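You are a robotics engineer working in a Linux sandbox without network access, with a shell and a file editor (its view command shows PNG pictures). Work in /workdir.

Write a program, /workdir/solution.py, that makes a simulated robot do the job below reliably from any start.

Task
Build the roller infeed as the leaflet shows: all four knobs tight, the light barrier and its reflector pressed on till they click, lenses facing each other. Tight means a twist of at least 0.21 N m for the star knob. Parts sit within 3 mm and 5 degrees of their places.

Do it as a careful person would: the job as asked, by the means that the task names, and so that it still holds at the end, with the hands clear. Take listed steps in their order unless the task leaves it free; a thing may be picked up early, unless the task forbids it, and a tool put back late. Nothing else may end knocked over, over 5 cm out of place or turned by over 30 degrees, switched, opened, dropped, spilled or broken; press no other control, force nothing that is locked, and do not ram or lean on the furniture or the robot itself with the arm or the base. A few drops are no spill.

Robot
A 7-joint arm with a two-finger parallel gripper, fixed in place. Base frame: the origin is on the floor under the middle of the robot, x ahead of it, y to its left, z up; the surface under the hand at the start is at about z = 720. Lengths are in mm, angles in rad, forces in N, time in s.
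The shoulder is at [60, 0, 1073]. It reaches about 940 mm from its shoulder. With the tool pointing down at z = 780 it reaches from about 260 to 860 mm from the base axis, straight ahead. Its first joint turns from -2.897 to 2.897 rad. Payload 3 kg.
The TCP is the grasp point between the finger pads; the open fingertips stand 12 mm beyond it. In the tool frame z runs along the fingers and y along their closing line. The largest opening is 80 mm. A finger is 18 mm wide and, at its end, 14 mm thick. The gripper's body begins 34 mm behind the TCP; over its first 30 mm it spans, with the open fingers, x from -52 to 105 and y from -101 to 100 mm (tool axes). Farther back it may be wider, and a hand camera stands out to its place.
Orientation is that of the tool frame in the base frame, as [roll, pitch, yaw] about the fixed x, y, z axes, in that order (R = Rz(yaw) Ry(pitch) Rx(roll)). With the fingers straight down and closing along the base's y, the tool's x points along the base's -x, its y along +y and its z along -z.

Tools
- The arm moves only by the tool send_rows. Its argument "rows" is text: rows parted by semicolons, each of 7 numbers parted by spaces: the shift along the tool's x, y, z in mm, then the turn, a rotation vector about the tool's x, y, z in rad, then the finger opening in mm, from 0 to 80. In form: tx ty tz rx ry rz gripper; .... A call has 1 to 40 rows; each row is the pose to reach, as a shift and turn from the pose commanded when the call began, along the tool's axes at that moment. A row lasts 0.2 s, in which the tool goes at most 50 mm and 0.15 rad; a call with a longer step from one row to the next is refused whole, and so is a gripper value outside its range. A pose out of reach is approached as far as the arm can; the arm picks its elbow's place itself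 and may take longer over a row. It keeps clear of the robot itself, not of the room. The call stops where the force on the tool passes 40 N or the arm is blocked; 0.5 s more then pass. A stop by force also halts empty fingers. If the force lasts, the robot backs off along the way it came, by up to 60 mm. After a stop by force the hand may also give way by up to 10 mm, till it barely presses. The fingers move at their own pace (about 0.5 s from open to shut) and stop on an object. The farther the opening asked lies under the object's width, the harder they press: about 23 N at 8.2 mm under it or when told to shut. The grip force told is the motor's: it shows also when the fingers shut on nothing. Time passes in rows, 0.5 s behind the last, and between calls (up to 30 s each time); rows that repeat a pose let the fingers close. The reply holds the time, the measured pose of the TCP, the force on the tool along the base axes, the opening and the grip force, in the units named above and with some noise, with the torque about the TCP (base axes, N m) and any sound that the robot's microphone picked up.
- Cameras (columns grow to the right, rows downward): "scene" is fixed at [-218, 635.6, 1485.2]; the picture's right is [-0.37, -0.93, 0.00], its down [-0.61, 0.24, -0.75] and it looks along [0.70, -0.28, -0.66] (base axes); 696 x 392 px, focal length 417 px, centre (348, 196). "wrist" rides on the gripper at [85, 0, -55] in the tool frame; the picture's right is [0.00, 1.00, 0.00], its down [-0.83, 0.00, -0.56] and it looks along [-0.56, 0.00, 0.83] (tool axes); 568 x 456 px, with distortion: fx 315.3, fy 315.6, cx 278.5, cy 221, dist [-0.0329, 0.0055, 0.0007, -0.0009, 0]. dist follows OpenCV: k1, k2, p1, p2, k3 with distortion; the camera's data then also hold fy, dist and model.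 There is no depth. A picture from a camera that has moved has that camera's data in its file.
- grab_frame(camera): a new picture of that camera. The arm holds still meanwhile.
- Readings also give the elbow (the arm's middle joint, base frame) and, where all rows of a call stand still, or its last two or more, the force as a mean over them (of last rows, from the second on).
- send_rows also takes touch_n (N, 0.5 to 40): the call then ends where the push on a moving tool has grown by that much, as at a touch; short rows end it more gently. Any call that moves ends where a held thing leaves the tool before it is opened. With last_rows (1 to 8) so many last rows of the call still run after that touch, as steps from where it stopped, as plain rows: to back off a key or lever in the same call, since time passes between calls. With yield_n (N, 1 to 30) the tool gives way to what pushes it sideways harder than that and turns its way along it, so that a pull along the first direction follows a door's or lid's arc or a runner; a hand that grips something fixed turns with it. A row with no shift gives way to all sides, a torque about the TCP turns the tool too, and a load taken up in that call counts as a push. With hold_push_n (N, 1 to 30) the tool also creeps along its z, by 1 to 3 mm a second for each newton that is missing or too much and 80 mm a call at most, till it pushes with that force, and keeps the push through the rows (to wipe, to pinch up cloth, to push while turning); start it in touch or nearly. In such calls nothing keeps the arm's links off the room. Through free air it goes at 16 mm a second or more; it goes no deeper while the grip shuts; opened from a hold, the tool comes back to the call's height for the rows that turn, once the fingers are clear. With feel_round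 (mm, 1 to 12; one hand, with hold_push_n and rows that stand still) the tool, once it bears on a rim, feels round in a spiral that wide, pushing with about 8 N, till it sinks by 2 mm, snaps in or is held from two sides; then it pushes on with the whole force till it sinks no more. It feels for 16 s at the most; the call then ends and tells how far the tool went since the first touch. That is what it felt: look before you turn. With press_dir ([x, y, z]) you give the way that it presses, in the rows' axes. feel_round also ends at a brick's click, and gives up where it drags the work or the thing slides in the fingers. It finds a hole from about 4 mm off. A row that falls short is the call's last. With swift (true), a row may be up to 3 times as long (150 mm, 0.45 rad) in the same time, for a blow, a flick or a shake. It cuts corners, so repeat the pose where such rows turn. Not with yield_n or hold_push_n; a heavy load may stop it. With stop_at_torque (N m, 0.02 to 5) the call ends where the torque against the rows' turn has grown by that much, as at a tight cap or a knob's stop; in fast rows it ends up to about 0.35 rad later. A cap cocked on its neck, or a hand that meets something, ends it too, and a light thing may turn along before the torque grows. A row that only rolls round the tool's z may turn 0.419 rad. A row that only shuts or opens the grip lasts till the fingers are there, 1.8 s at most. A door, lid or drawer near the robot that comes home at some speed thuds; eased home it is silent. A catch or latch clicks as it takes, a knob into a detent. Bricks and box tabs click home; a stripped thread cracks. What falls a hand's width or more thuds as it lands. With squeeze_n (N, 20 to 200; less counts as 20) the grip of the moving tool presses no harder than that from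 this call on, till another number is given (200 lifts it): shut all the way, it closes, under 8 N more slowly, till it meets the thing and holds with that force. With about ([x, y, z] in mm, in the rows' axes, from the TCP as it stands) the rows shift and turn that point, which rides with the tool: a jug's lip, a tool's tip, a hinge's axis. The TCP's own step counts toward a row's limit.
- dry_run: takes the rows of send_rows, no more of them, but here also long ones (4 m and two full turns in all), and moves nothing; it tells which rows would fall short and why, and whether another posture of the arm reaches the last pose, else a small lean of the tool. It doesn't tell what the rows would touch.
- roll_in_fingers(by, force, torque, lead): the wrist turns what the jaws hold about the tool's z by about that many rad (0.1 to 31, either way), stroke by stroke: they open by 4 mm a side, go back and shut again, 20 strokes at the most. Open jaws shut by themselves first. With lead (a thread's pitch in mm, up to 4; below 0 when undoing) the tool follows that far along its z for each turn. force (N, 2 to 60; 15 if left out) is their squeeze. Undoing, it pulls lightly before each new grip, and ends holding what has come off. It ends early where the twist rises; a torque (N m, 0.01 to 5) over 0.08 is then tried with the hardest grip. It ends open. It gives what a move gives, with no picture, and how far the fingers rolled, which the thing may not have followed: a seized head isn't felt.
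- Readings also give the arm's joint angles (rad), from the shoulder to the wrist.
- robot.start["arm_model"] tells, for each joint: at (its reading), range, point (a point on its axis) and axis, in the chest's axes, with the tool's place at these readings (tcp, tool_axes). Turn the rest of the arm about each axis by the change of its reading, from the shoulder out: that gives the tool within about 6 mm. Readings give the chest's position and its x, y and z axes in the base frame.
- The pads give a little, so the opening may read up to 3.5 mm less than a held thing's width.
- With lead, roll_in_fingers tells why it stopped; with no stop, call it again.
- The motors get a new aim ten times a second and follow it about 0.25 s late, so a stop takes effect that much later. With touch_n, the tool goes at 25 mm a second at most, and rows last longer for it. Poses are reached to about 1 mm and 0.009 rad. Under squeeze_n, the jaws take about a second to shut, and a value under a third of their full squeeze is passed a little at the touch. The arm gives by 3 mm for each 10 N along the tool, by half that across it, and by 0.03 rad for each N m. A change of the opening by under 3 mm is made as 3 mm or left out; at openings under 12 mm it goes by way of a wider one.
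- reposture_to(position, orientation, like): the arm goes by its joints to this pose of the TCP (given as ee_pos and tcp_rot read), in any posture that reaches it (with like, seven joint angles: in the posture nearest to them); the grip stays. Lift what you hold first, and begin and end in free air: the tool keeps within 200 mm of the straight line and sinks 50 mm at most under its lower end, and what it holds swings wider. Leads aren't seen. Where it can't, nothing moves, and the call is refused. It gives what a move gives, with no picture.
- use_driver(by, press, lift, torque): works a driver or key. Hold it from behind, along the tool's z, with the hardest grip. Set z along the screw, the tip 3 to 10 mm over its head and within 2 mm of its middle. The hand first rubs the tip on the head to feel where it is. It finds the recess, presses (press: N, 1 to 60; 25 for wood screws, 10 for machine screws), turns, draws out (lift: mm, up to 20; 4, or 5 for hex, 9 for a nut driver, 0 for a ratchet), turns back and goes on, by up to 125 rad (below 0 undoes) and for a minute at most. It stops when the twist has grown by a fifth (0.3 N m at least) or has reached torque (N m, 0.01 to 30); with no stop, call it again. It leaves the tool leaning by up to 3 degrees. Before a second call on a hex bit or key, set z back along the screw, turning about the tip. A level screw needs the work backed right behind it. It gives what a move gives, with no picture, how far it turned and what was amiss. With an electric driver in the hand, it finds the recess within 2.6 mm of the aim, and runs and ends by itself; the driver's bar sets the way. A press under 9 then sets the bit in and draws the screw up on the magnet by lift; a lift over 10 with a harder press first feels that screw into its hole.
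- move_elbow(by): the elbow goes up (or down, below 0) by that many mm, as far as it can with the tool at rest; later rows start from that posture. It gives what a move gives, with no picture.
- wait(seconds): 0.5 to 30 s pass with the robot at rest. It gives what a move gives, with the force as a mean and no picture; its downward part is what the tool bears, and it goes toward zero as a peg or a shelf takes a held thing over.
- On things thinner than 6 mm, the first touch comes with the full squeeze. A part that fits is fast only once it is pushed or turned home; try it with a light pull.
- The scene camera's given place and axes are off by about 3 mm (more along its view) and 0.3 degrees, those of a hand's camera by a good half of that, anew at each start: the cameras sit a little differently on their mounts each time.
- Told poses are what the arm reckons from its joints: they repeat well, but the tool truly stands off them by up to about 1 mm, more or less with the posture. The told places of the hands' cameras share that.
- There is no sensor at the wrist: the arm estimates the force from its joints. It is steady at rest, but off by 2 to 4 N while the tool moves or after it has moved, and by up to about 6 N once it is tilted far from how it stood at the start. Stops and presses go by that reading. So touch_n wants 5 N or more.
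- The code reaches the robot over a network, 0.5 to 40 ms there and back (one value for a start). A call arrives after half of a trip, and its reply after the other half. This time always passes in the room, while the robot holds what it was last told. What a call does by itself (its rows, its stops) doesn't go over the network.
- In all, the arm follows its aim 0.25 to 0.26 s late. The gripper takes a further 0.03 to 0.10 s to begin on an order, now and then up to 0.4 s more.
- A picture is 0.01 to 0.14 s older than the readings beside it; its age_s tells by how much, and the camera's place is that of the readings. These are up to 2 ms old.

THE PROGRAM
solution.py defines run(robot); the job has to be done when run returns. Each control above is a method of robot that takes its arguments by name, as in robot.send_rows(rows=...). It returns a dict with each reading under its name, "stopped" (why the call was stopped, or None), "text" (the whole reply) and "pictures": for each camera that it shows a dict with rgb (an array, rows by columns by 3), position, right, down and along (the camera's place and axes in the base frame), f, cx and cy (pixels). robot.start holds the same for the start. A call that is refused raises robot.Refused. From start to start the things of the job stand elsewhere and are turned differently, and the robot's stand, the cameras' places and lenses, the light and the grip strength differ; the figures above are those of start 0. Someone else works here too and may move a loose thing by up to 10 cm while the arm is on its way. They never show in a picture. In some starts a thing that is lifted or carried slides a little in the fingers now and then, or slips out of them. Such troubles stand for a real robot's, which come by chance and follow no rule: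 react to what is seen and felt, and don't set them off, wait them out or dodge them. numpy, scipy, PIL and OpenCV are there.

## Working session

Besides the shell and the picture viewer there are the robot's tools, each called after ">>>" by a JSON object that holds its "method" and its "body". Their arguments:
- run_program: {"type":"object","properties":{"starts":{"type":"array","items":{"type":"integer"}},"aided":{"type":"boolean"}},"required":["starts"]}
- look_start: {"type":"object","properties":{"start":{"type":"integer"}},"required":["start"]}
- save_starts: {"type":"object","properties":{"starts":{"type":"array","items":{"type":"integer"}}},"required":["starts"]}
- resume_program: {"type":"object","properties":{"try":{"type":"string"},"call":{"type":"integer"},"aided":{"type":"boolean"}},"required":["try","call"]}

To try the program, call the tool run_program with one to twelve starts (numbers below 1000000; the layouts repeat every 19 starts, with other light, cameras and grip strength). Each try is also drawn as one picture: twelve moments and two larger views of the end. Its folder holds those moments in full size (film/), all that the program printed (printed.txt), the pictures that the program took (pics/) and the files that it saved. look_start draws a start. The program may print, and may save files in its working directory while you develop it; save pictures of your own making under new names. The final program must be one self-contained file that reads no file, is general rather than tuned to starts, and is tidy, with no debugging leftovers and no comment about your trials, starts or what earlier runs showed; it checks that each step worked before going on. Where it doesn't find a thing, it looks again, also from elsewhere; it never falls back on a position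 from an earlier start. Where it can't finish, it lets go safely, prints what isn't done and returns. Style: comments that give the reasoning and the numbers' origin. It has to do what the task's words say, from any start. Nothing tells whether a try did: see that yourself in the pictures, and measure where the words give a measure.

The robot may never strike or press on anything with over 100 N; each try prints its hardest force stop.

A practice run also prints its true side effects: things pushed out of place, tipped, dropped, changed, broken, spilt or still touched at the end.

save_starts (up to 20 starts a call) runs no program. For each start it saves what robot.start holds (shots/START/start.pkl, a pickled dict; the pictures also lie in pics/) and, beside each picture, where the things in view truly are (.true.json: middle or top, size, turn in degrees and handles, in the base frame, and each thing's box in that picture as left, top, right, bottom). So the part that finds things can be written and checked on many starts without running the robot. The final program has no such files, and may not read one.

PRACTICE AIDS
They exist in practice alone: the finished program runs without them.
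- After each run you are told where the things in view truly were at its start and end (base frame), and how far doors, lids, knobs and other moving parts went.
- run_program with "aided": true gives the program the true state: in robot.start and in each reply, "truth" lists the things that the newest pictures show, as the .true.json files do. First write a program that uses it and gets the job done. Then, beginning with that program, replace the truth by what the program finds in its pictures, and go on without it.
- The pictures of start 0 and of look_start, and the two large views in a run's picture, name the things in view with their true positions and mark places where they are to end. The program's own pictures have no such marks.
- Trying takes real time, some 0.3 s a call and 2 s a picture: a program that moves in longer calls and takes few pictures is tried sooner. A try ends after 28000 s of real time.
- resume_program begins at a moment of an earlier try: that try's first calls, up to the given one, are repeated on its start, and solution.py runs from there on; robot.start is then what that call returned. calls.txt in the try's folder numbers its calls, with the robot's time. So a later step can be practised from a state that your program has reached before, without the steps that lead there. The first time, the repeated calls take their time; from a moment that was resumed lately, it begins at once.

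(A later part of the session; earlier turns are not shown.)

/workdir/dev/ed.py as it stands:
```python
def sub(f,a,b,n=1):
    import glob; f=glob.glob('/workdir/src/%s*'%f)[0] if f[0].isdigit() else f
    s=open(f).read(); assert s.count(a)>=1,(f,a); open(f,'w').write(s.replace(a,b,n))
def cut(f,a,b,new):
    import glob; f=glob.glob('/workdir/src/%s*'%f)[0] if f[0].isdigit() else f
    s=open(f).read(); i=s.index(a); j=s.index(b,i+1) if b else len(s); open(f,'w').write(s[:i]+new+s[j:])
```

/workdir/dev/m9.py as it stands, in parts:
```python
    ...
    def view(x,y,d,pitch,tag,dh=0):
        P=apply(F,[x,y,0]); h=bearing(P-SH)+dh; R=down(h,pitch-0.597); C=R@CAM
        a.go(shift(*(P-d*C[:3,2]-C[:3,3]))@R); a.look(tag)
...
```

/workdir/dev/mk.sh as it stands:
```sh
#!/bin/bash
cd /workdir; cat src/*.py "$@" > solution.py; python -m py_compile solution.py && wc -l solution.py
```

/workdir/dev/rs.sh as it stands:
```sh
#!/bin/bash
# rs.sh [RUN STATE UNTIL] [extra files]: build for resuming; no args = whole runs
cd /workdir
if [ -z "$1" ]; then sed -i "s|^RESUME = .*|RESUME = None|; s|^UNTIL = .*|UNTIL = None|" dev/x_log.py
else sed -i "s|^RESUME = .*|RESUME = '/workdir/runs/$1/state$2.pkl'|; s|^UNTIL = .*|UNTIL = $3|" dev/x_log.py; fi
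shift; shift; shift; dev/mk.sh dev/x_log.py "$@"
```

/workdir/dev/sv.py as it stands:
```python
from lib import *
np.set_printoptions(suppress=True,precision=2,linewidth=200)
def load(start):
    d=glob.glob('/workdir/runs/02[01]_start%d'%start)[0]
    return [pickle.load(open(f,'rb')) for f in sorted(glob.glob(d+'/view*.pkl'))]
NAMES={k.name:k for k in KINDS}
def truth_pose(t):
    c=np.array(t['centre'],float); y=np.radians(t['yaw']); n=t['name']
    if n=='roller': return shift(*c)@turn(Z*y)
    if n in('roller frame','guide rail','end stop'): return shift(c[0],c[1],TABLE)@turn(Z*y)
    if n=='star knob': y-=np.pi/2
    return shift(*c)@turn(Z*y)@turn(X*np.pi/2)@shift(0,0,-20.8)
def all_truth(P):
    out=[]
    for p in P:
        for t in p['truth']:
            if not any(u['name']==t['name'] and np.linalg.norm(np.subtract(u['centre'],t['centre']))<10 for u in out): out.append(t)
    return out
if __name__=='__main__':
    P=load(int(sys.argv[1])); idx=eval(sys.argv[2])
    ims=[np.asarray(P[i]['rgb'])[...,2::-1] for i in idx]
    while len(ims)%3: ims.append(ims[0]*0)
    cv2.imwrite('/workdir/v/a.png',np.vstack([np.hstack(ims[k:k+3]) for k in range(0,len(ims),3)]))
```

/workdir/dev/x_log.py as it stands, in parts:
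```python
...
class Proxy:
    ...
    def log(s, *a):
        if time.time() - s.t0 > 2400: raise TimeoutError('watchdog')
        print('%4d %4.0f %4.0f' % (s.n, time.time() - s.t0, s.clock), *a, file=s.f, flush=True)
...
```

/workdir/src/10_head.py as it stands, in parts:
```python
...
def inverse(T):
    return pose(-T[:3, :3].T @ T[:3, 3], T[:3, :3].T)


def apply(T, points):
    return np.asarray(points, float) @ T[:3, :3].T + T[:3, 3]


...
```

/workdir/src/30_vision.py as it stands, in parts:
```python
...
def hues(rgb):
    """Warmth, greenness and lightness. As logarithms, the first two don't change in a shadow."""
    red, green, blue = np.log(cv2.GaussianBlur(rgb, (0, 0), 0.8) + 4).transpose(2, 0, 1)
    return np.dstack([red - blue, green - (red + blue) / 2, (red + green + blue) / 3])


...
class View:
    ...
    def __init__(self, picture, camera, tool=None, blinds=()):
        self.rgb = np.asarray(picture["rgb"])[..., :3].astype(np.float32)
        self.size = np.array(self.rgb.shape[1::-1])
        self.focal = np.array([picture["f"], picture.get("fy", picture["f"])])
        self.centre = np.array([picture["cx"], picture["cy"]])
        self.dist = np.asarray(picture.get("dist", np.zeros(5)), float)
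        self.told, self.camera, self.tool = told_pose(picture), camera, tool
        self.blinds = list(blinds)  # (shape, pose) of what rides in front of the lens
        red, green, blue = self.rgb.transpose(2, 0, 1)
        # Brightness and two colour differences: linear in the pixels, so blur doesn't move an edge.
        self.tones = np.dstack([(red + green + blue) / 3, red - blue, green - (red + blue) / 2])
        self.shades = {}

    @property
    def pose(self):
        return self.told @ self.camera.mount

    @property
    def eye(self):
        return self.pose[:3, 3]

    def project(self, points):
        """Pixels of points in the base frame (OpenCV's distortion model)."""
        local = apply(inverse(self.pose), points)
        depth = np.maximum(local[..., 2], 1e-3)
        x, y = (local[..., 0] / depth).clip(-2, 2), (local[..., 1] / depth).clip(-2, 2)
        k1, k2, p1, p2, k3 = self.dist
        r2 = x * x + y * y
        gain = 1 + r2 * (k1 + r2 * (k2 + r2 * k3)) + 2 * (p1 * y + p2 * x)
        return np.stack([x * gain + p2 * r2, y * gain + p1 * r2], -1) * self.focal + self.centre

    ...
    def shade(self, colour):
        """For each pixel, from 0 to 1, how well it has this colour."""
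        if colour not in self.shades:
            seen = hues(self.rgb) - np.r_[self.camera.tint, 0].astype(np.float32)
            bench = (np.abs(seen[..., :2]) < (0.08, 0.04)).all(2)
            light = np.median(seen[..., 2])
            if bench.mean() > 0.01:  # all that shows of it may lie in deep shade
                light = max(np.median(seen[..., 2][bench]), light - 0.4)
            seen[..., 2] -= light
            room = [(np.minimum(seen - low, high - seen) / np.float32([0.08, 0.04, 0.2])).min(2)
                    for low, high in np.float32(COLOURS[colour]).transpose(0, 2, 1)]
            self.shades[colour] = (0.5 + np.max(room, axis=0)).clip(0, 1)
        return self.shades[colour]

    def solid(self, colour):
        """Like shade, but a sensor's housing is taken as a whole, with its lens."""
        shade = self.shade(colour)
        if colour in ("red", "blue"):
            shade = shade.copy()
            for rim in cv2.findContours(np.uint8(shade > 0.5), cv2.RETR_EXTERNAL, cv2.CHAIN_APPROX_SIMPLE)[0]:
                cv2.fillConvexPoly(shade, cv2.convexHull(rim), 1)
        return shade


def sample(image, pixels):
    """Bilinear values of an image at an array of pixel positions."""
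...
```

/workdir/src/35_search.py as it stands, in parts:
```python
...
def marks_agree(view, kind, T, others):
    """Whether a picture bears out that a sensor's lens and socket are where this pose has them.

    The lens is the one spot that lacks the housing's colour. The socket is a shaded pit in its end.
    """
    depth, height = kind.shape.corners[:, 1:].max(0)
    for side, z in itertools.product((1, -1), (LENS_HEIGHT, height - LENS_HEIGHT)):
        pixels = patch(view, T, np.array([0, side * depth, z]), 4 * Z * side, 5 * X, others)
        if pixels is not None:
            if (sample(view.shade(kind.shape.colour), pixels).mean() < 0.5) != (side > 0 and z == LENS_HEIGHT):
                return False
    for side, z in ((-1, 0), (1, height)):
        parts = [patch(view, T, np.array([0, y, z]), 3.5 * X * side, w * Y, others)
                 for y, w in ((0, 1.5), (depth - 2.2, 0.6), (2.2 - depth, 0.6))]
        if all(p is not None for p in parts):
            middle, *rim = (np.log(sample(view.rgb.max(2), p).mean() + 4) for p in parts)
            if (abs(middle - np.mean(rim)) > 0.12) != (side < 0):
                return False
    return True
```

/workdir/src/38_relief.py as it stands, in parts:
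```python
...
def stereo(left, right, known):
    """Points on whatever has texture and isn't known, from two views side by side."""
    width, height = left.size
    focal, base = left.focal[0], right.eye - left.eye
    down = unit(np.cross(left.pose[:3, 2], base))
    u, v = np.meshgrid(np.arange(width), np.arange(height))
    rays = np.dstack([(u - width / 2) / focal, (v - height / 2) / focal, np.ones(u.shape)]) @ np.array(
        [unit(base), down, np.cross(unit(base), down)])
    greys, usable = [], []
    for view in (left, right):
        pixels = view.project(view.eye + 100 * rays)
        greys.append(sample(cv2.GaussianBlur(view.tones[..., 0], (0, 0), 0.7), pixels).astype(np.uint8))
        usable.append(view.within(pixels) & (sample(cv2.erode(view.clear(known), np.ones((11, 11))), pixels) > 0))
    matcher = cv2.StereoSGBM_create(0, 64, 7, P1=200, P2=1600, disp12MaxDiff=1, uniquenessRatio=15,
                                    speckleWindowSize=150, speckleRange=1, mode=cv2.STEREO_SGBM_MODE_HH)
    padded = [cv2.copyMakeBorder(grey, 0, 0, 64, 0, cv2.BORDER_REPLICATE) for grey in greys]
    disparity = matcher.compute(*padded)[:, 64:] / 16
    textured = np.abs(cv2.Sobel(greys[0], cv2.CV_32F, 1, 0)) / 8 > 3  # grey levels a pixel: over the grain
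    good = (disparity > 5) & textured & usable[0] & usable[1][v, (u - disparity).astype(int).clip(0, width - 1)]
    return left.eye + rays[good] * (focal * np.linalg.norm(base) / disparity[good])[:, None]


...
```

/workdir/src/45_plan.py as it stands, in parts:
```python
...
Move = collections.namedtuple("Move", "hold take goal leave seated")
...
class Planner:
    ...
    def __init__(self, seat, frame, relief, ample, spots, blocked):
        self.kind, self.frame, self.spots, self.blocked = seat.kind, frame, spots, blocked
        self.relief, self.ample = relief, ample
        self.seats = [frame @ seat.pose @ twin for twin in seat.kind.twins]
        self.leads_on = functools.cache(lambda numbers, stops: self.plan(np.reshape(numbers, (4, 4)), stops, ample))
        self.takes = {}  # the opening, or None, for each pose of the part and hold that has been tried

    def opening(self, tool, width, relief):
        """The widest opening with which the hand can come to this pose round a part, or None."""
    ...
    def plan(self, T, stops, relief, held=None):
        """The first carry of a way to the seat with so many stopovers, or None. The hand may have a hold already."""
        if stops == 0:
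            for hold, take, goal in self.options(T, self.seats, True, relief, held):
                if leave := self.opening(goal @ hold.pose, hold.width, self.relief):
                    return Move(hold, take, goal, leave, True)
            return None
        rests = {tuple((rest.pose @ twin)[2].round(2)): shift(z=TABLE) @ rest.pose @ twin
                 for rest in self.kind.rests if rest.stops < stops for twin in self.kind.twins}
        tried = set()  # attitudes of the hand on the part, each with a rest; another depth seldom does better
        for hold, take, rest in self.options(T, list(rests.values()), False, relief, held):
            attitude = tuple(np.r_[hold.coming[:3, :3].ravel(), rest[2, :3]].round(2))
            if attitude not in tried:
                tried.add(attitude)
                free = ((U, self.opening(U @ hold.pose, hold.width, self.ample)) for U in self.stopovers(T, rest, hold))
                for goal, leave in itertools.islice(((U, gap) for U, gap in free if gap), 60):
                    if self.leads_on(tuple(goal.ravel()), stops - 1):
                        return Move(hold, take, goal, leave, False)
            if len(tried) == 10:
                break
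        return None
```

```bash
cd /workdir; free -m; ps aux --sort=-rss | head -8 | cut -c1-200; dmesg 2>/dev/null | tail -5; cat runs/049_start142/printed.txt | tail -5; tail -3 runs/049_start142/log.txt | cut -c1-200; tail -3 runs/049_start144/log.txt | cut -c1-200; ls runs | grep 049; df -h /tmp /dev/shm | cat; cat /sys/fs/cgroup/memory.max /sys/fs/cgroup/memory.events 2>/dev/null
```

```text
               total        used        free      shared  buff/cache   available
Mem:            3984         365        3396          13         463        3619
Swap:              0           0           0
USER       PID %CPU %MEM    VSZ   RSS TTY      STAT START   TIME COMMAND
root         1  0.5  0.3  67900 15168 ?        S<Ll Dec27   4:54 /process_api --firecracker-init --addr 0.0.0.0:2024 --max-ws-buffer-size 32768 --block-local-connections --log-vsock-port 5002 --contro
agent    16726  0.0  0.1   7112  4240 ?        R    07:30   0:00 ps aux --sort=-rss
agent    16728  0.0  0.0   7696  3340 ?        S    07:30   0:00 cut -c1-200
agent      444  0.0  0.0   6056  3280 ?        Ss   Dec27   0:01 bash /dev/fd/3
agent    16721  0.0  0.0   6056  3272 ?        S    07:30   0:00 bash /dev/fd/3
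agent    16727  0.0  0.0   7696  3232 ?        S    07:30   0:00 head -8
  49   97   60   . repo 1  [256.3, -576.7, 883.0] F [-0.3, -0.4, -0.6] Tz 0.14 gap 80.0 q3 -0.03 
  51   99   63   . send 13  [320.0, -606.2, 883.8] F [-1.4, 0.4, -0.5] Tz -0.02 gap 80.0 q3 0.23 
  51   99   63 travel [[ 319.68 -606.15  883.4     2.48   -1.88    0.06]] -> None  err [ 0.15 -0.3  -0.4  -4.5  -2.18  0.01]
  53  100   66   . send 13  [596.8, 450.0, 883.1] F [0.4, -2.1, -1.3] Tz 0.26 gap 79.9 q3 0.30 
  53  100   66 travel [[597.58 449.9  883.25  -3.    -0.87  -0.07]] -> None  err [-0.5  -0.5   0.12 -0.43  3.6  -3.21]
  54  101   67   . repo 1  [597.3, 449.3, 883.1] F [0.5, -0.6, -1.7] Tz 0.19 gap 79.9 q3 0.04 
049_start139
049_start140
049_start141
049_start142
049_start143
049_start144
049_start145
049_start146
049_start147
049_start148
Filesystem      Size  Used Avail Use% Mounted on
/dev/vda        252G  7.7G   74G  10% /
tmpfs           3.9G     0  3.9G   0% /dev/shm
```

```bash
cd /workdir/dev; grep -n "\.rgb\|\.tones\|shades" ../src/*.py lib.py sv.py | cut -c1-170; cat > /tmp/e.py <<'EOF'
from ed import *
sub('30','''np.log(cv2.GaussianBlur(rgb, (0, 0), 0.8) + 4)''','''np.log(cv2.GaussianBlur(np.float32(rgb), (0, 0), 0.8) + 4)''')
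sub('30','''        self.rgb = np.asarray(picture["rgb"])[..., :3].astype(np.float32)
''','''        self.rgb = np.asarray(picture["rgb"])[..., :3]
''')
cut('30','''        red, green, blue = self.rgb.transpose''','''    @property
    def pose(self)''','''        self.shades = {}

    @functools.cached_property
    def tones(self):
        """Brightness and two colour differences: linear in the pixels, so blur doesn't move an edge."""
        red, green, blue = np.float32(self.rgb).transpose(2, 0, 1)
        return np.dstack([(red + green + blue) / 3, red - blue, green - (red + blue) / 2])

''')
sub('30','''        local = apply(inverse(self.pose), points)
''','''        if len(points) > 50000:  # in portions, to spare memory
            return np.concatenate([self.project(some) for some in np.array_split(points, 2)])
        local = apply(inverse(self.pose), points)
''')
sub('30','''            self.shades[colour] = (0.5 + np.max(room, axis=0)).clip(0, 1)
        return self.shades[colour]
''','''            self.shades[colour] = np.uint8(255 * (0.5 + np.max(room, axis=0)).clip(0, 1))
        return self.shades[colour] / np.float32(255)
''')
sub('30','''            shade = shade.copy()
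''','')
sub('35','sample(view.rgb.max(2), p)','sample(np.float32(view.rgb.max(2)), p)')
sub('38','cv2.GaussianBlur(view.tones[..., 0], (0, 0), 0.7)','cv2.GaussianBlur(view.rgb.mean(2, np.float32), (0, 0), 0.7)')
sub('45','''        self.leads_on = functools.cache(lambda numbers, stops: self.plan(np.reshape(numbers, (4, 4)), stops, ample))
        self.takes = {}  # the opening, or None, for each pose of the part and hold that has been tried
''','''        self.takes = {}  # the opening, or None, for each pose of the part and hold that has been tried
        self.dead_ends = set()  # stopovers from which no plan leads on
''')
sub('45','''                    if self.leads_on(tuple(goal.ravel()), stops - 1):
                        return Move(hold, take, goal, leave, False)
''','''                    if (goal.tobytes(), stops) not in self.dead_ends and self.plan(goal, stops - 1, self.ample):
                        return Move(hold, take, goal, leave, False)
                    self.dead_ends.add((goal.tobytes(), stops))
''')
EOF
PYTHONPATH=.:$PYTHONPATH python /tmp/e.py; cat lib.py | head -12; cd ..; dev/rs.sh; cd dev;  python t75.py 049_start142
```

```text
../src/30_vision.py:33:        seen = np.concatenate([hues(v.rgb)[::3, ::3, :2].reshape(-1, 2) for v in views])
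../src/30_vision.py:51:        self.rgb = np.asarray(picture["rgb"])[..., :3].astype(np.float32)
../src/30_vision.py:52:        self.size = np.array(self.rgb.shape[1::-1])
../src/30_vision.py:58:        red, green, blue = self.rgb.transpose(2, 0, 1)
../src/30_vision.py:60:        self.tones = np.dstack([(red + green + blue) / 3, red - blue, green - (red + blue) / 2])
../src/30_vision.py:61:        self.shades = {}
../src/30_vision.py:89:        mask = np.zeros(self.rgb.shape[:2], np.uint8)
../src/30_vision.py:105:        nearest = np.full(self.rgb.shape[:2], 5000, np.float32)
../src/30_vision.py:116:        if colour not in self.shades:
../src/30_vision.py:117:            seen = hues(self.rgb) - np.r_[self.camera.tint, 0].astype(np.float32)
../src/30_vision.py:125:            self.shades[colour] = (0.5 + np.max(room, axis=0)).clip(0, 1)
../src/30_vision.py:126:        return self.shades[colour]
../src/30_vision.py:178:        profile = sample(view.tones, grid).mean(2)
../src/35_search.py:254:            middle, *rim = (np.log(sample(view.rgb.max(2), p).mean() + 4) for p in parts)
../src/38_relief.py:34:        greys.append(sample(cv2.GaussianBlur(view.tones[..., 0], (0, 0), 0.7), pixels).astype(np.uint8))
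lib.py:6:    im=(255*(view.rgb[...,::-1]/255.)**gamma).astype(np.uint8)
import glob,pickle,sys,json,os
sys.path.insert(0,'/workdir/dev')
from mont import mont
exec(compile(''.join(open(f).read() for f in sorted(glob.glob('/workdir/src/*.py'))),'all.py','exec'))
def draw(view,items,scale=2,others=(),matches=True,gamma=0.75,base=None):
    im=(255*(view.rgb[...,::-1]/255.)**gamma).astype(np.uint8)
    im=cv2.resize(im,None,fx=scale,fy=scale,interpolation=cv2.INTER_CUBIC)
    for shape,T in items:
        eye=apply(inverse(T),view.eye)
        P,run,out=shape.edge_points(eye,3*max(np.linalg.norm(eye-shape.middle),60)/view.focal[0])
        if len(P):
            W=apply(T,P); h=view.hidden(apply(T,P+0.6*out),others)
2348 solution.py
loaded         now   95 MB peak  100 MB  t 0.5
views          now  121 MB peak  121 MB  t 0.6
tint           now  134 MB peak  134 MB  t 0.7
frame          now  173 MB peak  173 MB  t 10.3
map            now  195 MB peak  280 MB  t 12.4
calib          now  195 MB peak  280 MB  t 13.1
find           now  307 MB peak  307 MB  t 34.8
15
map            now  326 MB peak  372 MB  t 37.1
plans          now  346 MB peak  372 MB  t 43.9
```

```bash
cd /workdir; ls; wc -l src/*.py solution.py; cat dev/mk.sh dev/rs.sh dev/lg.sh; ls runs 2>/dev/null | tail -20; free -m
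```

```text
__pycache__
dev
pics
runs
shots
solution.py
src
src_bak_031
src_bak_036
src_bak_045
src_bak_047
src_old
start0
v
    96 src/10_head.py
   178 src/20_shapes.py
   150 src/25_parts.py
   255 src/30_vision.py
   259 src/35_search.py
   110 src/38_relief.py
   217 src/40_arm.py
   211 src/45_plan.py
   296 src/50_bench.py
   477 src/60_job.py
  2348 solution.py
  4597 total
#!/bin/bash
cd /workdir; cat src/*.py "$@" > solution.py; python -m py_compile solution.py && wc -l solution.py
#!/bin/bash
# rs.sh [RUN STATE UNTIL] [extra files]: build for resuming; no args = whole runs
cd /workdir
if [ -z "$1" ]; then sed -i "s|^RESUME = .*|RESUME = None|; s|^UNTIL = .*|UNTIL = None|" dev/x_log.py
else sed -i "s|^RESUME = .*|RESUME = '/workdir/runs/$1/state$2.pkl'|; s|^UNTIL = .*|UNTIL = $3|" dev/x_log.py; fi
shift; shift; shift; dev/mk.sh dev/x_log.py "$@"
#!/bin/bash
# lg.sh RUN from to [grep -v pattern]
f=$(ls -d /workdir/runs/$1*)/log.txt
awk -v a=${2:-0} -v b=${3:-99999} '$1>=a && $1<=b' $f | grep -Ev "${4:-  \. |travel| plan }" | sed -e 's/Fit//g' -e 's/  */ /g' -e 's/-0\. /0 /g' -e 's/ 0\. / 0 /g' -e 's/; the commanded pose now.*//' -e 's/star knob/knob/g' -e 's/-> None//' -e 's/the force on the tool changed by as much as was asked/touch/' | cut -d' ' -f2,5- | cut -c1-${W:-190}
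046_start130
047_start131
047_start132
047_start133
047_start134
047_start135
047_start136
047_start137
047_start138
048_start137
049_start139
049_start140
049_start141
049_start142
049_start143
049_start144
049_start145
049_start146
049_start147
049_start148
               total        used        free      shared  buff/cache   available
Mem:            3984         359        3342          13         523        3625
Swap:              0           0           0
```

```bash
cd /workdir; cat src/10_head.py src/20_shapes.py src/25_parts.py
```

```text
import collections
import contextlib
import functools
import itertools

import cv2
import numpy as np
from scipy import ndimage
from scipy.spatial.transform import Rotation


class Setback(Exception):
    """A step went wrong in a way that a new look and a new try may mend."""


# ---------------------------------------------------------------------------
# Poses: 4 x 4 matrices, lengths in mm.
# ---------------------------------------------------------------------------

X, Y, Z = np.eye(3)
QUARTER, HALF = np.pi / 2, np.pi  # of a turn
TABLE = 720.0  # height of the bench top, from the task
SHOULDER = np.array([60.0, 0.0, 1073.0])  # from the task


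def unit(v):
    v = np.asarray(v, float)
    return v / np.maximum(np.linalg.norm(v, axis=-1, keepdims=True), 1e-9)


def pose(place=(0, 0, 0), axes=np.eye(3)):
    T = np.eye(4)
    T[:3, :3], T[:3, 3] = axes, place
    return T


def shift(x=0.0, y=0.0, z=0.0):
    return pose((x, y, z))


def turn(vector):
    return pose(axes=Rotation.from_rotvec(np.asarray(vector, float)).as_matrix())


def turn_of(T):
    return Rotation.from_matrix(T[:3, :3]).as_rotvec()


def inverse(T):
    return pose(-T[:3, :3].T @ T[:3, 3], T[:3, :3].T)


def apply(T, points):
    return np.asarray(points, float) @ T[:3, :3].T + T[:3, 3]


def nudge(six):
    """The small move given by a shift and a rotation vector."""
    return shift(*six[:3]) @ turn(six[3:])


def six_of(T):
    return np.r_[T[:3, 3], turn_of(T)]


def turned_about(T, point, vector):
    """T after a turn about a point, both given in the base frame."""
    return shift(*point) @ turn(vector) @ shift(*-np.asarray(point)) @ T


def bearing(v):
    return float(np.arctan2(v[1], v[0]))


def wrap(angle):
    return (angle + np.pi) % (2 * np.pi) - np.pi


def angle_between(a, b):
    return float(np.arccos(np.clip(unit(a) @ unit(b), -1, 1)))


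def spaced(a, b, pitch):
    """Even steps from a to b, both included, none longer than the pitch."""
    return np.linspace(a, b, int(np.ceil(np.linalg.norm(np.subtract(b, a)) / pitch)) + 1)


def level(T):
    """The pose on the bench top under T, with T's heading."""
    return shift(T[0, 3], T[1, 3], TABLE) @ turn(Z * bearing(T[:3, 0]))


def cross2(a, b):
    return a[..., 0] * b[..., 1] - a[..., 1] * b[..., 0]


# ---------------------------------------------------------------------------
# Shapes. Every part is a few prisms, which give its edges, outline and bulk.
# ---------------------------------------------------------------------------

ALONG = {"z": np.eye(4),                         # outline in (x, y)
         "x": pose(axes=np.c_[Y, Z, X]),         # outline in (y, z)
         "y": pose(axes=np.c_[Z, X, Y])}         # outline in (z, x)


class Prism:
    """An outline drawn out from lo to hi along one of the part's axes.

    `edges` names those worth fitting: the "lo" rim, the "hi" rim and the "side" edges.
    A prism that isn't `solid` (a hole's rim) hides nothing.
    """

    def __init__(self, outline, lo, hi, along="z", edges="lo hi side", solid=True):
        xy = np.asarray(outline, float)
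        if cross2(xy, np.roll(xy, -1, 0)).sum() < 0:
            xy = xy[::-1]
        self.xy, self.run = xy, np.roll(xy, -1, 0) - xy
        self.lo, self.hi, self.solid, self.T = lo, hi, solid, ALONG[along]
        count, axes = len(xy), self.T[:3, :3]
        self.low, self.high = (np.c_[xy, np.full(count, h)] @ axes.T for h in (lo, hi))
        side = unit(np.c_[self.run[:, 1], -self.run[:, 0], np.zeros(count)]) @ axes.T
        up, before = np.tile(axes[:, 2], (count, 1)), np.roll(side, 1, 0)
        # Facets that meet at under 45 degrees stand for a curve: they show only as its outline.
        sharp = (side * before).sum(1) < 0.7
        always = np.ones(count, bool)
        kinds = {"lo": (self.low, np.roll(self.low, -1, 0), side, -up, always),
                 "hi": (self.high, np.roll(self.high, -1, 0), side, up, always),
                 "side": (self.low, self.high, side, before, sharp)}
        self.edges = [kinds[name] for name in edges.split()]

    def covers(self, xy):
        """Whether points lie within the outline (by counting crossings)."""
        rise = xy[:, None, 1] - self.xy[:, 1]
        share = rise / np.where(self.run[:, 1] == 0, 1e-12, self.run[:, 1])
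        spans = (rise < 0) != (rise < self.run[:, 1])
        return (spans & (xy[:, None, 0] < self.xy[:, 0] + share * self.run[:, 0])).sum(1) % 2 == 1

    def hides(self, points, eye):
        """Whether the prism stands between the points and the eye."""
        p, d = points @ self.T[:3, :3], (eye - points) @ self.T[:3, :3]
        to = self.xy - p[:, None, :2]
        slant = cross2(d[:, None, :2], self.run) + 1e-12
        t, share = cross2(to, self.run) / slant, cross2(to, d[:, None, :2]) / slant
        height = p[:, None, 2] + t * d[:, None, 2]
        hit = ((t > 0) & (t < 1) & (share >= 0) & (share <= 1)
               & (height > self.lo) & (height < self.hi)).any(1)
        for cap in (self.lo, self.hi):
            t = (cap - p[:, 2]) / (d[:, 2] + 1e-12)
            hit |= (t > 0) & (t < 1) & self.covers(p[:, :2] + t[:, None] * d[:, :2])
        return hit

    def distance(self, points):
        """Distance from the prism's surface, below zero inside."""
        p = points @ self.T[:3, :3]
        to = p[:, None, :2] - self.xy
        share = np.clip((to * self.run).sum(2) / (self.run ** 2).sum(1), 0, 1)
        across = np.linalg.norm(to - share[..., None] * self.run, axis=2).min(1)
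        across = np.where(self.covers(p[:, :2]), -across, across)
        along = np.maximum(self.lo - p[:, 2], p[:, 2] - self.hi)
        outside = np.hypot(np.maximum(across, 0), np.maximum(along, 0))
        return outside + np.minimum(np.maximum(across, along), 0)

    def skin(self, pitch):
        """Points all over the surface, no farther apart than the pitch."""
        rim = np.vstack([spaced(a, a + run, pitch)[:-1] for a, run in zip(self.xy, self.run)])
        cap = np.array(list(itertools.product(*(spaced(a.min(), a.max(), pitch) for a in self.xy.T))))
        cap = cap[self.covers(cap)]
        layers = [*((rim, h) for h in spaced(self.lo, self.hi, pitch)), (cap, self.lo), (cap, self.hi)]
        return apply(self.T, np.vstack([np.c_[xy, np.full(len(xy), h)] for xy, h in layers]))


def rectangle(a0, a1, b0, b1):
    return [(a0, b0), (a1, b0), (a1, b1), (a0, b1)]


def circle(radius, a=0.0, b=0.0, facets=36):
    angle = np.arange(facets) * 2 * np.pi / facets
    return np.c_[a + radius * np.cos(angle), b + radius * np.sin(angle)]


def box(x0, x1, y0, y1, z0, z1, **options):
    return Prism(rectangle(x0, x1, y0, y1), z0, z1, **options)


class Shape:
    """A part's prisms and the name of its colour (see COLOURS)."""

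    def __init__(self, colour, *prisms, middle=None):
        self.colour = colour
        self.solids = [p for p in prisms if p.solid]
        self.corners = np.vstack([np.r_[p.low, p.high] for p in self.solids])
        self.middle = (self.corners.min(0) + self.corners.max(0)) / 2 if middle is None else np.array(middle)
        self.radius = np.linalg.norm(self.corners - self.middle, axis=1).max()
        groups = [group for p in prisms for group in p.edges]
        self.edges = [np.concatenate(column) for column in zip(*groups)]

    def hides(self, points, eye):
        hit = np.zeros(len(points), bool)
        ray = unit(eye - points)
        near = np.linalg.norm(np.cross(self.middle - points, ray), axis=1) < self.radius
        for prism in self.solids if near.any() else ():
            hit[near] |= prism.hides(points[near], eye)
        return hit

    def distance(self, points):
        return np.min([p.distance(points) for p in self.solids], axis=0)

    def apart(self, T, U):
        """How far the shape at T sticks out of the shape at U."""
        return self.distance(apply(inverse(U) @ T, self.corners[::len(self.corners) // 48 + 1])).max()

    def overlaps(self, T, other, U, share=0.12):
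        """Whether the shape at T has that share of its bulk in common with another at U."""
        points = apply(inverse(U) @ T, self.probes[0])
        near = ((points > other.corners.min(0) - 1) & (points < other.corners.max(0) + 1)).all(1)
        return near.mean() > share and (other.distance(points[near]) < 0.5).sum() > share * len(points)

    @functools.cache
    def skin(self, pitch):
        return np.vstack([p.skin(pitch) for p in self.solids])

    def probes(self):
        """Random points in the shape and in a shell round it, to compare with what is seen."""
        low, high = self.corners.min(0) - 8, self.corners.max(0) + 8
        points = np.random.default_rng(0).uniform(low, high, (6000, 3))
        distance = self.distance(points)
        return points[distance < -0.5][:80], points[(distance > 3) & (distance < 8)][:160]

    def edge_points(self, eye, step):
        """Points on the edges that the eye sees, with each edge's direction and outward side."""
        a, b, one, other, sharp = self.edges
        sees_one, sees_other = (((eye - a) * n).sum(1) > 0 for n in (one, other))
        keep = (sees_one != sees_other) | (sees_one & sharp)
        a, run, out = a[keep], (b - a)[keep], unit(one + other)[keep]
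        # Even spacing along all the edges, end to end.
        length = np.linalg.norm(run, axis=1)
        ends = np.cumsum(length)
        at = np.arange(step / 2, ends[-1], step) if len(ends) else np.zeros(0)
        k = np.searchsorted(ends, at)
        back = ends[k] - at
        points = a[k] + run[k] * (1 - back / length[k])[:, None]
        # Corners are rounded in the pictures: stay off the ends of straight edges.
        margin = np.where(length[k] > 5, np.minimum(step / 2, length[k] / 4), 0)
        good = (back >= margin) & (length[k] - back >= margin)
        good &= ~self.hides(points + 0.15 * out[k], eye)
        return points[good], unit(run[k])[good], out[k][good]


def hidden(points, eye, things):
    """Which points lie behind one of these (shape, pose)."""
    hit = np.zeros(len(points), bool)
    for shape, T in things:
        back = inverse(T)
        hit |= shape.hides(apply(back, points), apply(back, eye))
    return hit


class Assembly:
    """Several (shape, pose) whose edges are fitted as one shape's. The first carries the others."""

    def __init__(self, members):
        self.members, self.middle, self.probes = members, members[0][0].middle, members[0][0].probes

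    def edge_points(self, eye, step):
        found = []
        for k, (shape, T) in enumerate(self.members):
            points, run, out = shape.edge_points(apply(inverse(T), eye), step)
            points, run, out = apply(T, points), run @ T[:3, :3].T, out @ T[:3, :3].T
            seen = ~hidden(points + 0.6 * out, eye, self.members[:k] + self.members[k + 1:])
            found.append((points[seen], run[seen], out[seen]))
        return map(np.concatenate, zip(*found))


# ---------------------------------------------------------------------------
# The kit. Its sizes come from fitting these shapes to close wrist pictures;
# where each part goes is what the leaflet shows.
# ---------------------------------------------------------------------------

# The frame: origin on the bench under its middle, x toward the end stop, -y the label's side.
BEAM_TOP = 46.0
SLOTS = -133.0 + 47.0 * np.arange(6)
GROOVE = 141.0
STUDS = [(x, y) for y in (77.0, -77.0) for x in (-109.5, 31.5)]
PEG_X, PEG_Y = 118.0, 79.0  # the square peg is at -y, the flat one at +y
LENS_HEIGHT = 29.0  # over the foot of the light barrier and of the reflector


def frame_shape():
    inner, outer, end, notch_end = 58.1, 89.75, 154.85, 67.55
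    beam = [(end, inner), (end, outer), (-end, outer), (-end, inner)]
    for x, half in [*((x, 4.75) for x in SLOTS), (GROOVE, 3.7)]:
        beam += [(x - half, inner), (x - half, notch_end), (x + half, notch_end), (x + half, inner)]
    beams = [Prism(np.array(beam) * [1, side], 0, BEAM_TOP, edges="hi") for side in (1, -1)]
    bars = [box(x - 15, x + 15, -inner, inner, 0, 10, edges="") for x in (-130, 0, 135)]
    studs = [Prism(circle(3, x, y, 12), BEAM_TOP, BEAM_TOP + 10.5, edges="") for x, y in STUDS]
    pegs = [box(PEG_X - a, PEG_X + a, y - b, y + b, BEAM_TOP, BEAM_TOP + 11, edges="")
            for y, a, b in ((-PEG_Y, 4.6, 4.6), (PEG_Y, 9, 2.5))]
    return Shape("metal", *beams, *bars, *studs, *pegs)


FRAME = frame_shape()

# How a part can lie on the bench, and how often it must then be set down anew before the hand
# can take it the way that it is mounted.
Rest = collections.namedtuple("Rest", "pose stops")
# The middle between the pads, the line along which the jaws close, the width there, a cost for
# choosing it, by how much the TCP may stay short of that middle, and whether the part keeps from
# drooping. The fingertips must get well past the middle of what is round.
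Pinch = collections.namedtuple("Pinch", "point across width cost shorts firm", defaults=[range(0, 13, 2), True])


class Kind:
    """A kind of part. Its own z points up once it is mounted.

    rests:  (rotation vector, stops) for each way to lie, and optionally the height of what it lies on
    twins:  rotation vectors that leave the part as it is
    alike:  more that leave only its outline as it is
    double: a move that leaves its outline so nearly as it is that only a close look tells
    lean:   how far the tool may lean while it mounts the part
    rise:   how far over its seat the part is clear of the frame
    slants: angles by which the jaws may come askew, to reach farther; the part tips to meet the pads
    """

    def __init__(self, name, count, shape, rests, pinches, lean, rise, twins=(), alike=(), double=None, slants=()):
        self.name, self.count, self.shape, self.lean, self.rise = name, count, shape, lean, rise
        self.double = double
        self.slants = [0, *slants, *(-angle for angle in slants)]
        self.pinches = [Pinch(*p) for p in pinches]
        self.twins = [turned_about(np.eye(4), shape.middle, v) for v in (0 * Z, *twins)]
        self.alike = self.twins + [turned_about(np.eye(4), shape.middle, v) for v in alike]
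        self.rests, self.looks = [], []
        for vector, stops, *raised in rests:
            T = turn(vector) @ shift(*-shape.middle)
            T = shift(z=sum(raised) - apply(T, shape.corners)[:, 2].min()) @ T
            if not raised:
                self.rests.append(Rest(T, stops))
            if not any(np.allclose((T @ a)[2], U[2]) for a in self.alike for U in self.looks):
                self.looks.append(T)

    def snapped(self, T, tolerance=1):
        """The level ways to lie that are near T, the nearest first; then T itself.

        A tolerance of 1 is what a fit may be off by: 0.1 rad of tilt, or 6 mm of height.
        """
        if self is ROLLER:  # its spin means nothing: take the one with x level
            across = unit(np.cross(T[:3, 1], Z))
            T = pose(T[:3, 3], np.c_[across, T[:3, 1], np.cross(across, T[:3, 1])])
        middle, near = apply(T, self.shape.middle), []
        for rest in {tuple((look @ a)[2].round(2)): look @ a for look in self.looks for a in self.alike}.values():
            up = T[:3, :3] @ rest[2, :3]
            tilt, drop = angle_between(up, Z), middle[2] - TABLE - apply(rest, self.shape.middle)[2]
            if (off := np.hypot(tilt / 0.1, drop / 6)) < tolerance:
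                near.append((off, shift(z=-drop) @ turned_about(T, middle, unit(np.cross(up, Z)) * tilt)))
        return [U for _, U in sorted(near, key=lambda pair: pair[0])] + [T]


def star_outline():
    angle = np.arange(40) * 2 * np.pi / 40
    return (14.3 + 2.15 * np.cos(5 * angle))[:, None] * np.c_[-np.sin(angle), np.cos(angle)]


def sensor_kind(name, colour, width, depth):
    """A box that looks along its +y and has its socket in its foot."""
    return Kind(name, 1, Shape(colour, box(-width / 2, width / 2, -depth / 2, depth / 2, 0, 41.5)),
                rests=[(0 * X, 0), *((QUARTER * v, 1) for v in (X, -X, Y, -Y)), (HALF * X, 2)],
                pinches=[*(((0, 0, z), across, w, cost + (z < 20))
                           for z in (33.5, 8) for across, w, cost in ((X, width, 0), (Y, depth, 0.5))),
                         ((0, 0, 20.75), Z, 41.5, 1)],
                lean=0.1, rise=11, alike=HALF * np.eye(3))


# Origin at its middle, y along the axle. On their board the rollers lie 6 mm higher, and the
# fingertips clear its ribs with the TCP 4 mm over the axle.
ROLLER = Kind("roller", 6,
              Shape("grey", Prism(circle(15), -51, 51, "y", "side"), Prism(circle(13.6), -52.4, 52.4, "y", "lo hi"),
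                    Prism(circle(12.4), -55.3, 55.3, "y", "lo hi"), Prism(circle(3.9, facets=24), -66, 66, "y")),
              rests=[(0 * X, 0), (0 * X, 0, 6)],
              pinches=[*(((0, y, 0), X, 30, abs(y) / 30, (4, 6, 8)) for y in (0, 22, -22, 44, -44)),
                       *(((0, y, 0), X, 7.8, 6, (0, 2, 4, 6, 8), False) for y in (65, -65))],
              lean=0.6, rise=24, twins=[HALF * Z], slants=(0.15, 0.25, 0.33))
# The others have their origin under the middle of the face that they stand on when mounted.
STOP = Kind("end stop", 1,
            Shape("yellow", Prism([(8.9, 56), (3, 56), (3, 66.6), (-3, 66.6), (-3, 56), (-8.9, 56), (-8.9, -56),
                                   (-3, -56), (-3, -66.6), (3, -66.6), (3, -56), (8.9, -56)], 0, 64.8)),
            rests=[(0 * X, 0), (QUARTER * X, 1), (QUARTER * Y, 2)],
            pinches=[*(((0, y, z), X, 17.8, abs(y) / 60) for y in (0, 22, -22, 44, -44) for z in (53, 12)),
                     *(((0, y, 32.5), Z, 66, 1, range(4, 17, 2)) for y in (0, 42, -42))],
            lean=0.6, rise=34, twins=HALF * np.eye(3), slants=(0.22, 0.44, 0.66))
# An angle along x with its upright flange at -y, and two holes for the studs.
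RAIL = Kind("guide rail", 2,
            Shape("green", Prism([(-16, 0), (16, 0), (16, 3.7), (-12, 3.7), (-12, 27.9), (-16, 27.9)],
                                 -109.8, 109.8, "x"),
                  *(Prism(circle(3.8, x, 3, 16), 0, 3.7, edges="hi", solid=False) for x in (-70.7, 70.7))),
            rests=[(0 * X, 0), (QUARTER * X, np.inf)],  # from its flange it can only be tipped over
            pinches=[((x, *point), across, 4, abs(x) / 40) for x in (0, 30, -30, 85, -85)
                     for point, across in (((-14, 20), Y), ((8, 2), Z))],
            lean=0.45, rise=11, slants=(0.22, 0.44), double=turned_about(np.eye(4), (0, -16, 0), HALF * unit(Y + Z)))
# It lies on two lobes of its star, level or with its stem on the bench too. Jaws that close
# square to a lobe meet it evenly from both sides.
KNOB = Kind("star knob", 4,
            Shape("black", Prism(circle(7.8), 0, 12, edges="lo side"), Prism(circle(7.4), 12, 28.8, edges="side"),
                  Prism(star_outline(), 28.8, 41.4), middle=(0, 0, 20.7)),
            rests=[(0 * X, 0), (QUARTER * X, 1), ((QUARTER - 0.21) * X, 1), (HALF * X, 2)],
            pinches=[*(((0, 0, z), turn(Z * k * HALF / 5)[:3, 0], width, cost, range(least, 9, 2))
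                       for z, width, cost, least in ((35, 31, 0, 4), (8, 15.6, 1, 0)) for k in range(5)),
                     ((0, 0, 20.7), Z, 41.4, 1)],
            lean=0.1, rise=7, twins=[Z * k * 2 * HALF / 5 for k in range(1, 5)])
REFLECTOR = sensor_kind("reflector", "red", 25.7, 15.6)
BARRIER = sensor_kind("light barrier", "blue", 25.7, 19.5)
KINDS = (ROLLER, STOP, RAIL, KNOB, REFLECTOR, BARRIER)

# The seats in the frame's axes, in the leaflet's order. The rails' flanges face the rollers, and
# the lenses face each other.
Seat = collections.namedtuple("Seat", "kind pose")
SEATS = [*(Seat(ROLLER, shift(x, 0, 37)) for x in SLOTS),
         Seat(STOP, shift(GROOVE, 0, 12)),
         Seat(RAIL, shift(-39, 74, BEAM_TOP)),
         Seat(RAIL, shift(-39, -74, BEAM_TOP) @ turn(HALF * Z)),
         *(Seat(KNOB, shift(x, y, BEAM_TOP + 4)) for x, y in STUDS),
         Seat(REFLECTOR, shift(PEG_X, PEG_Y, BEAM_TOP) @ turn(HALF * Z)),
         Seat(BARRIER, shift(PEG_X, -PEG_Y, BEAM_TOP))]
```

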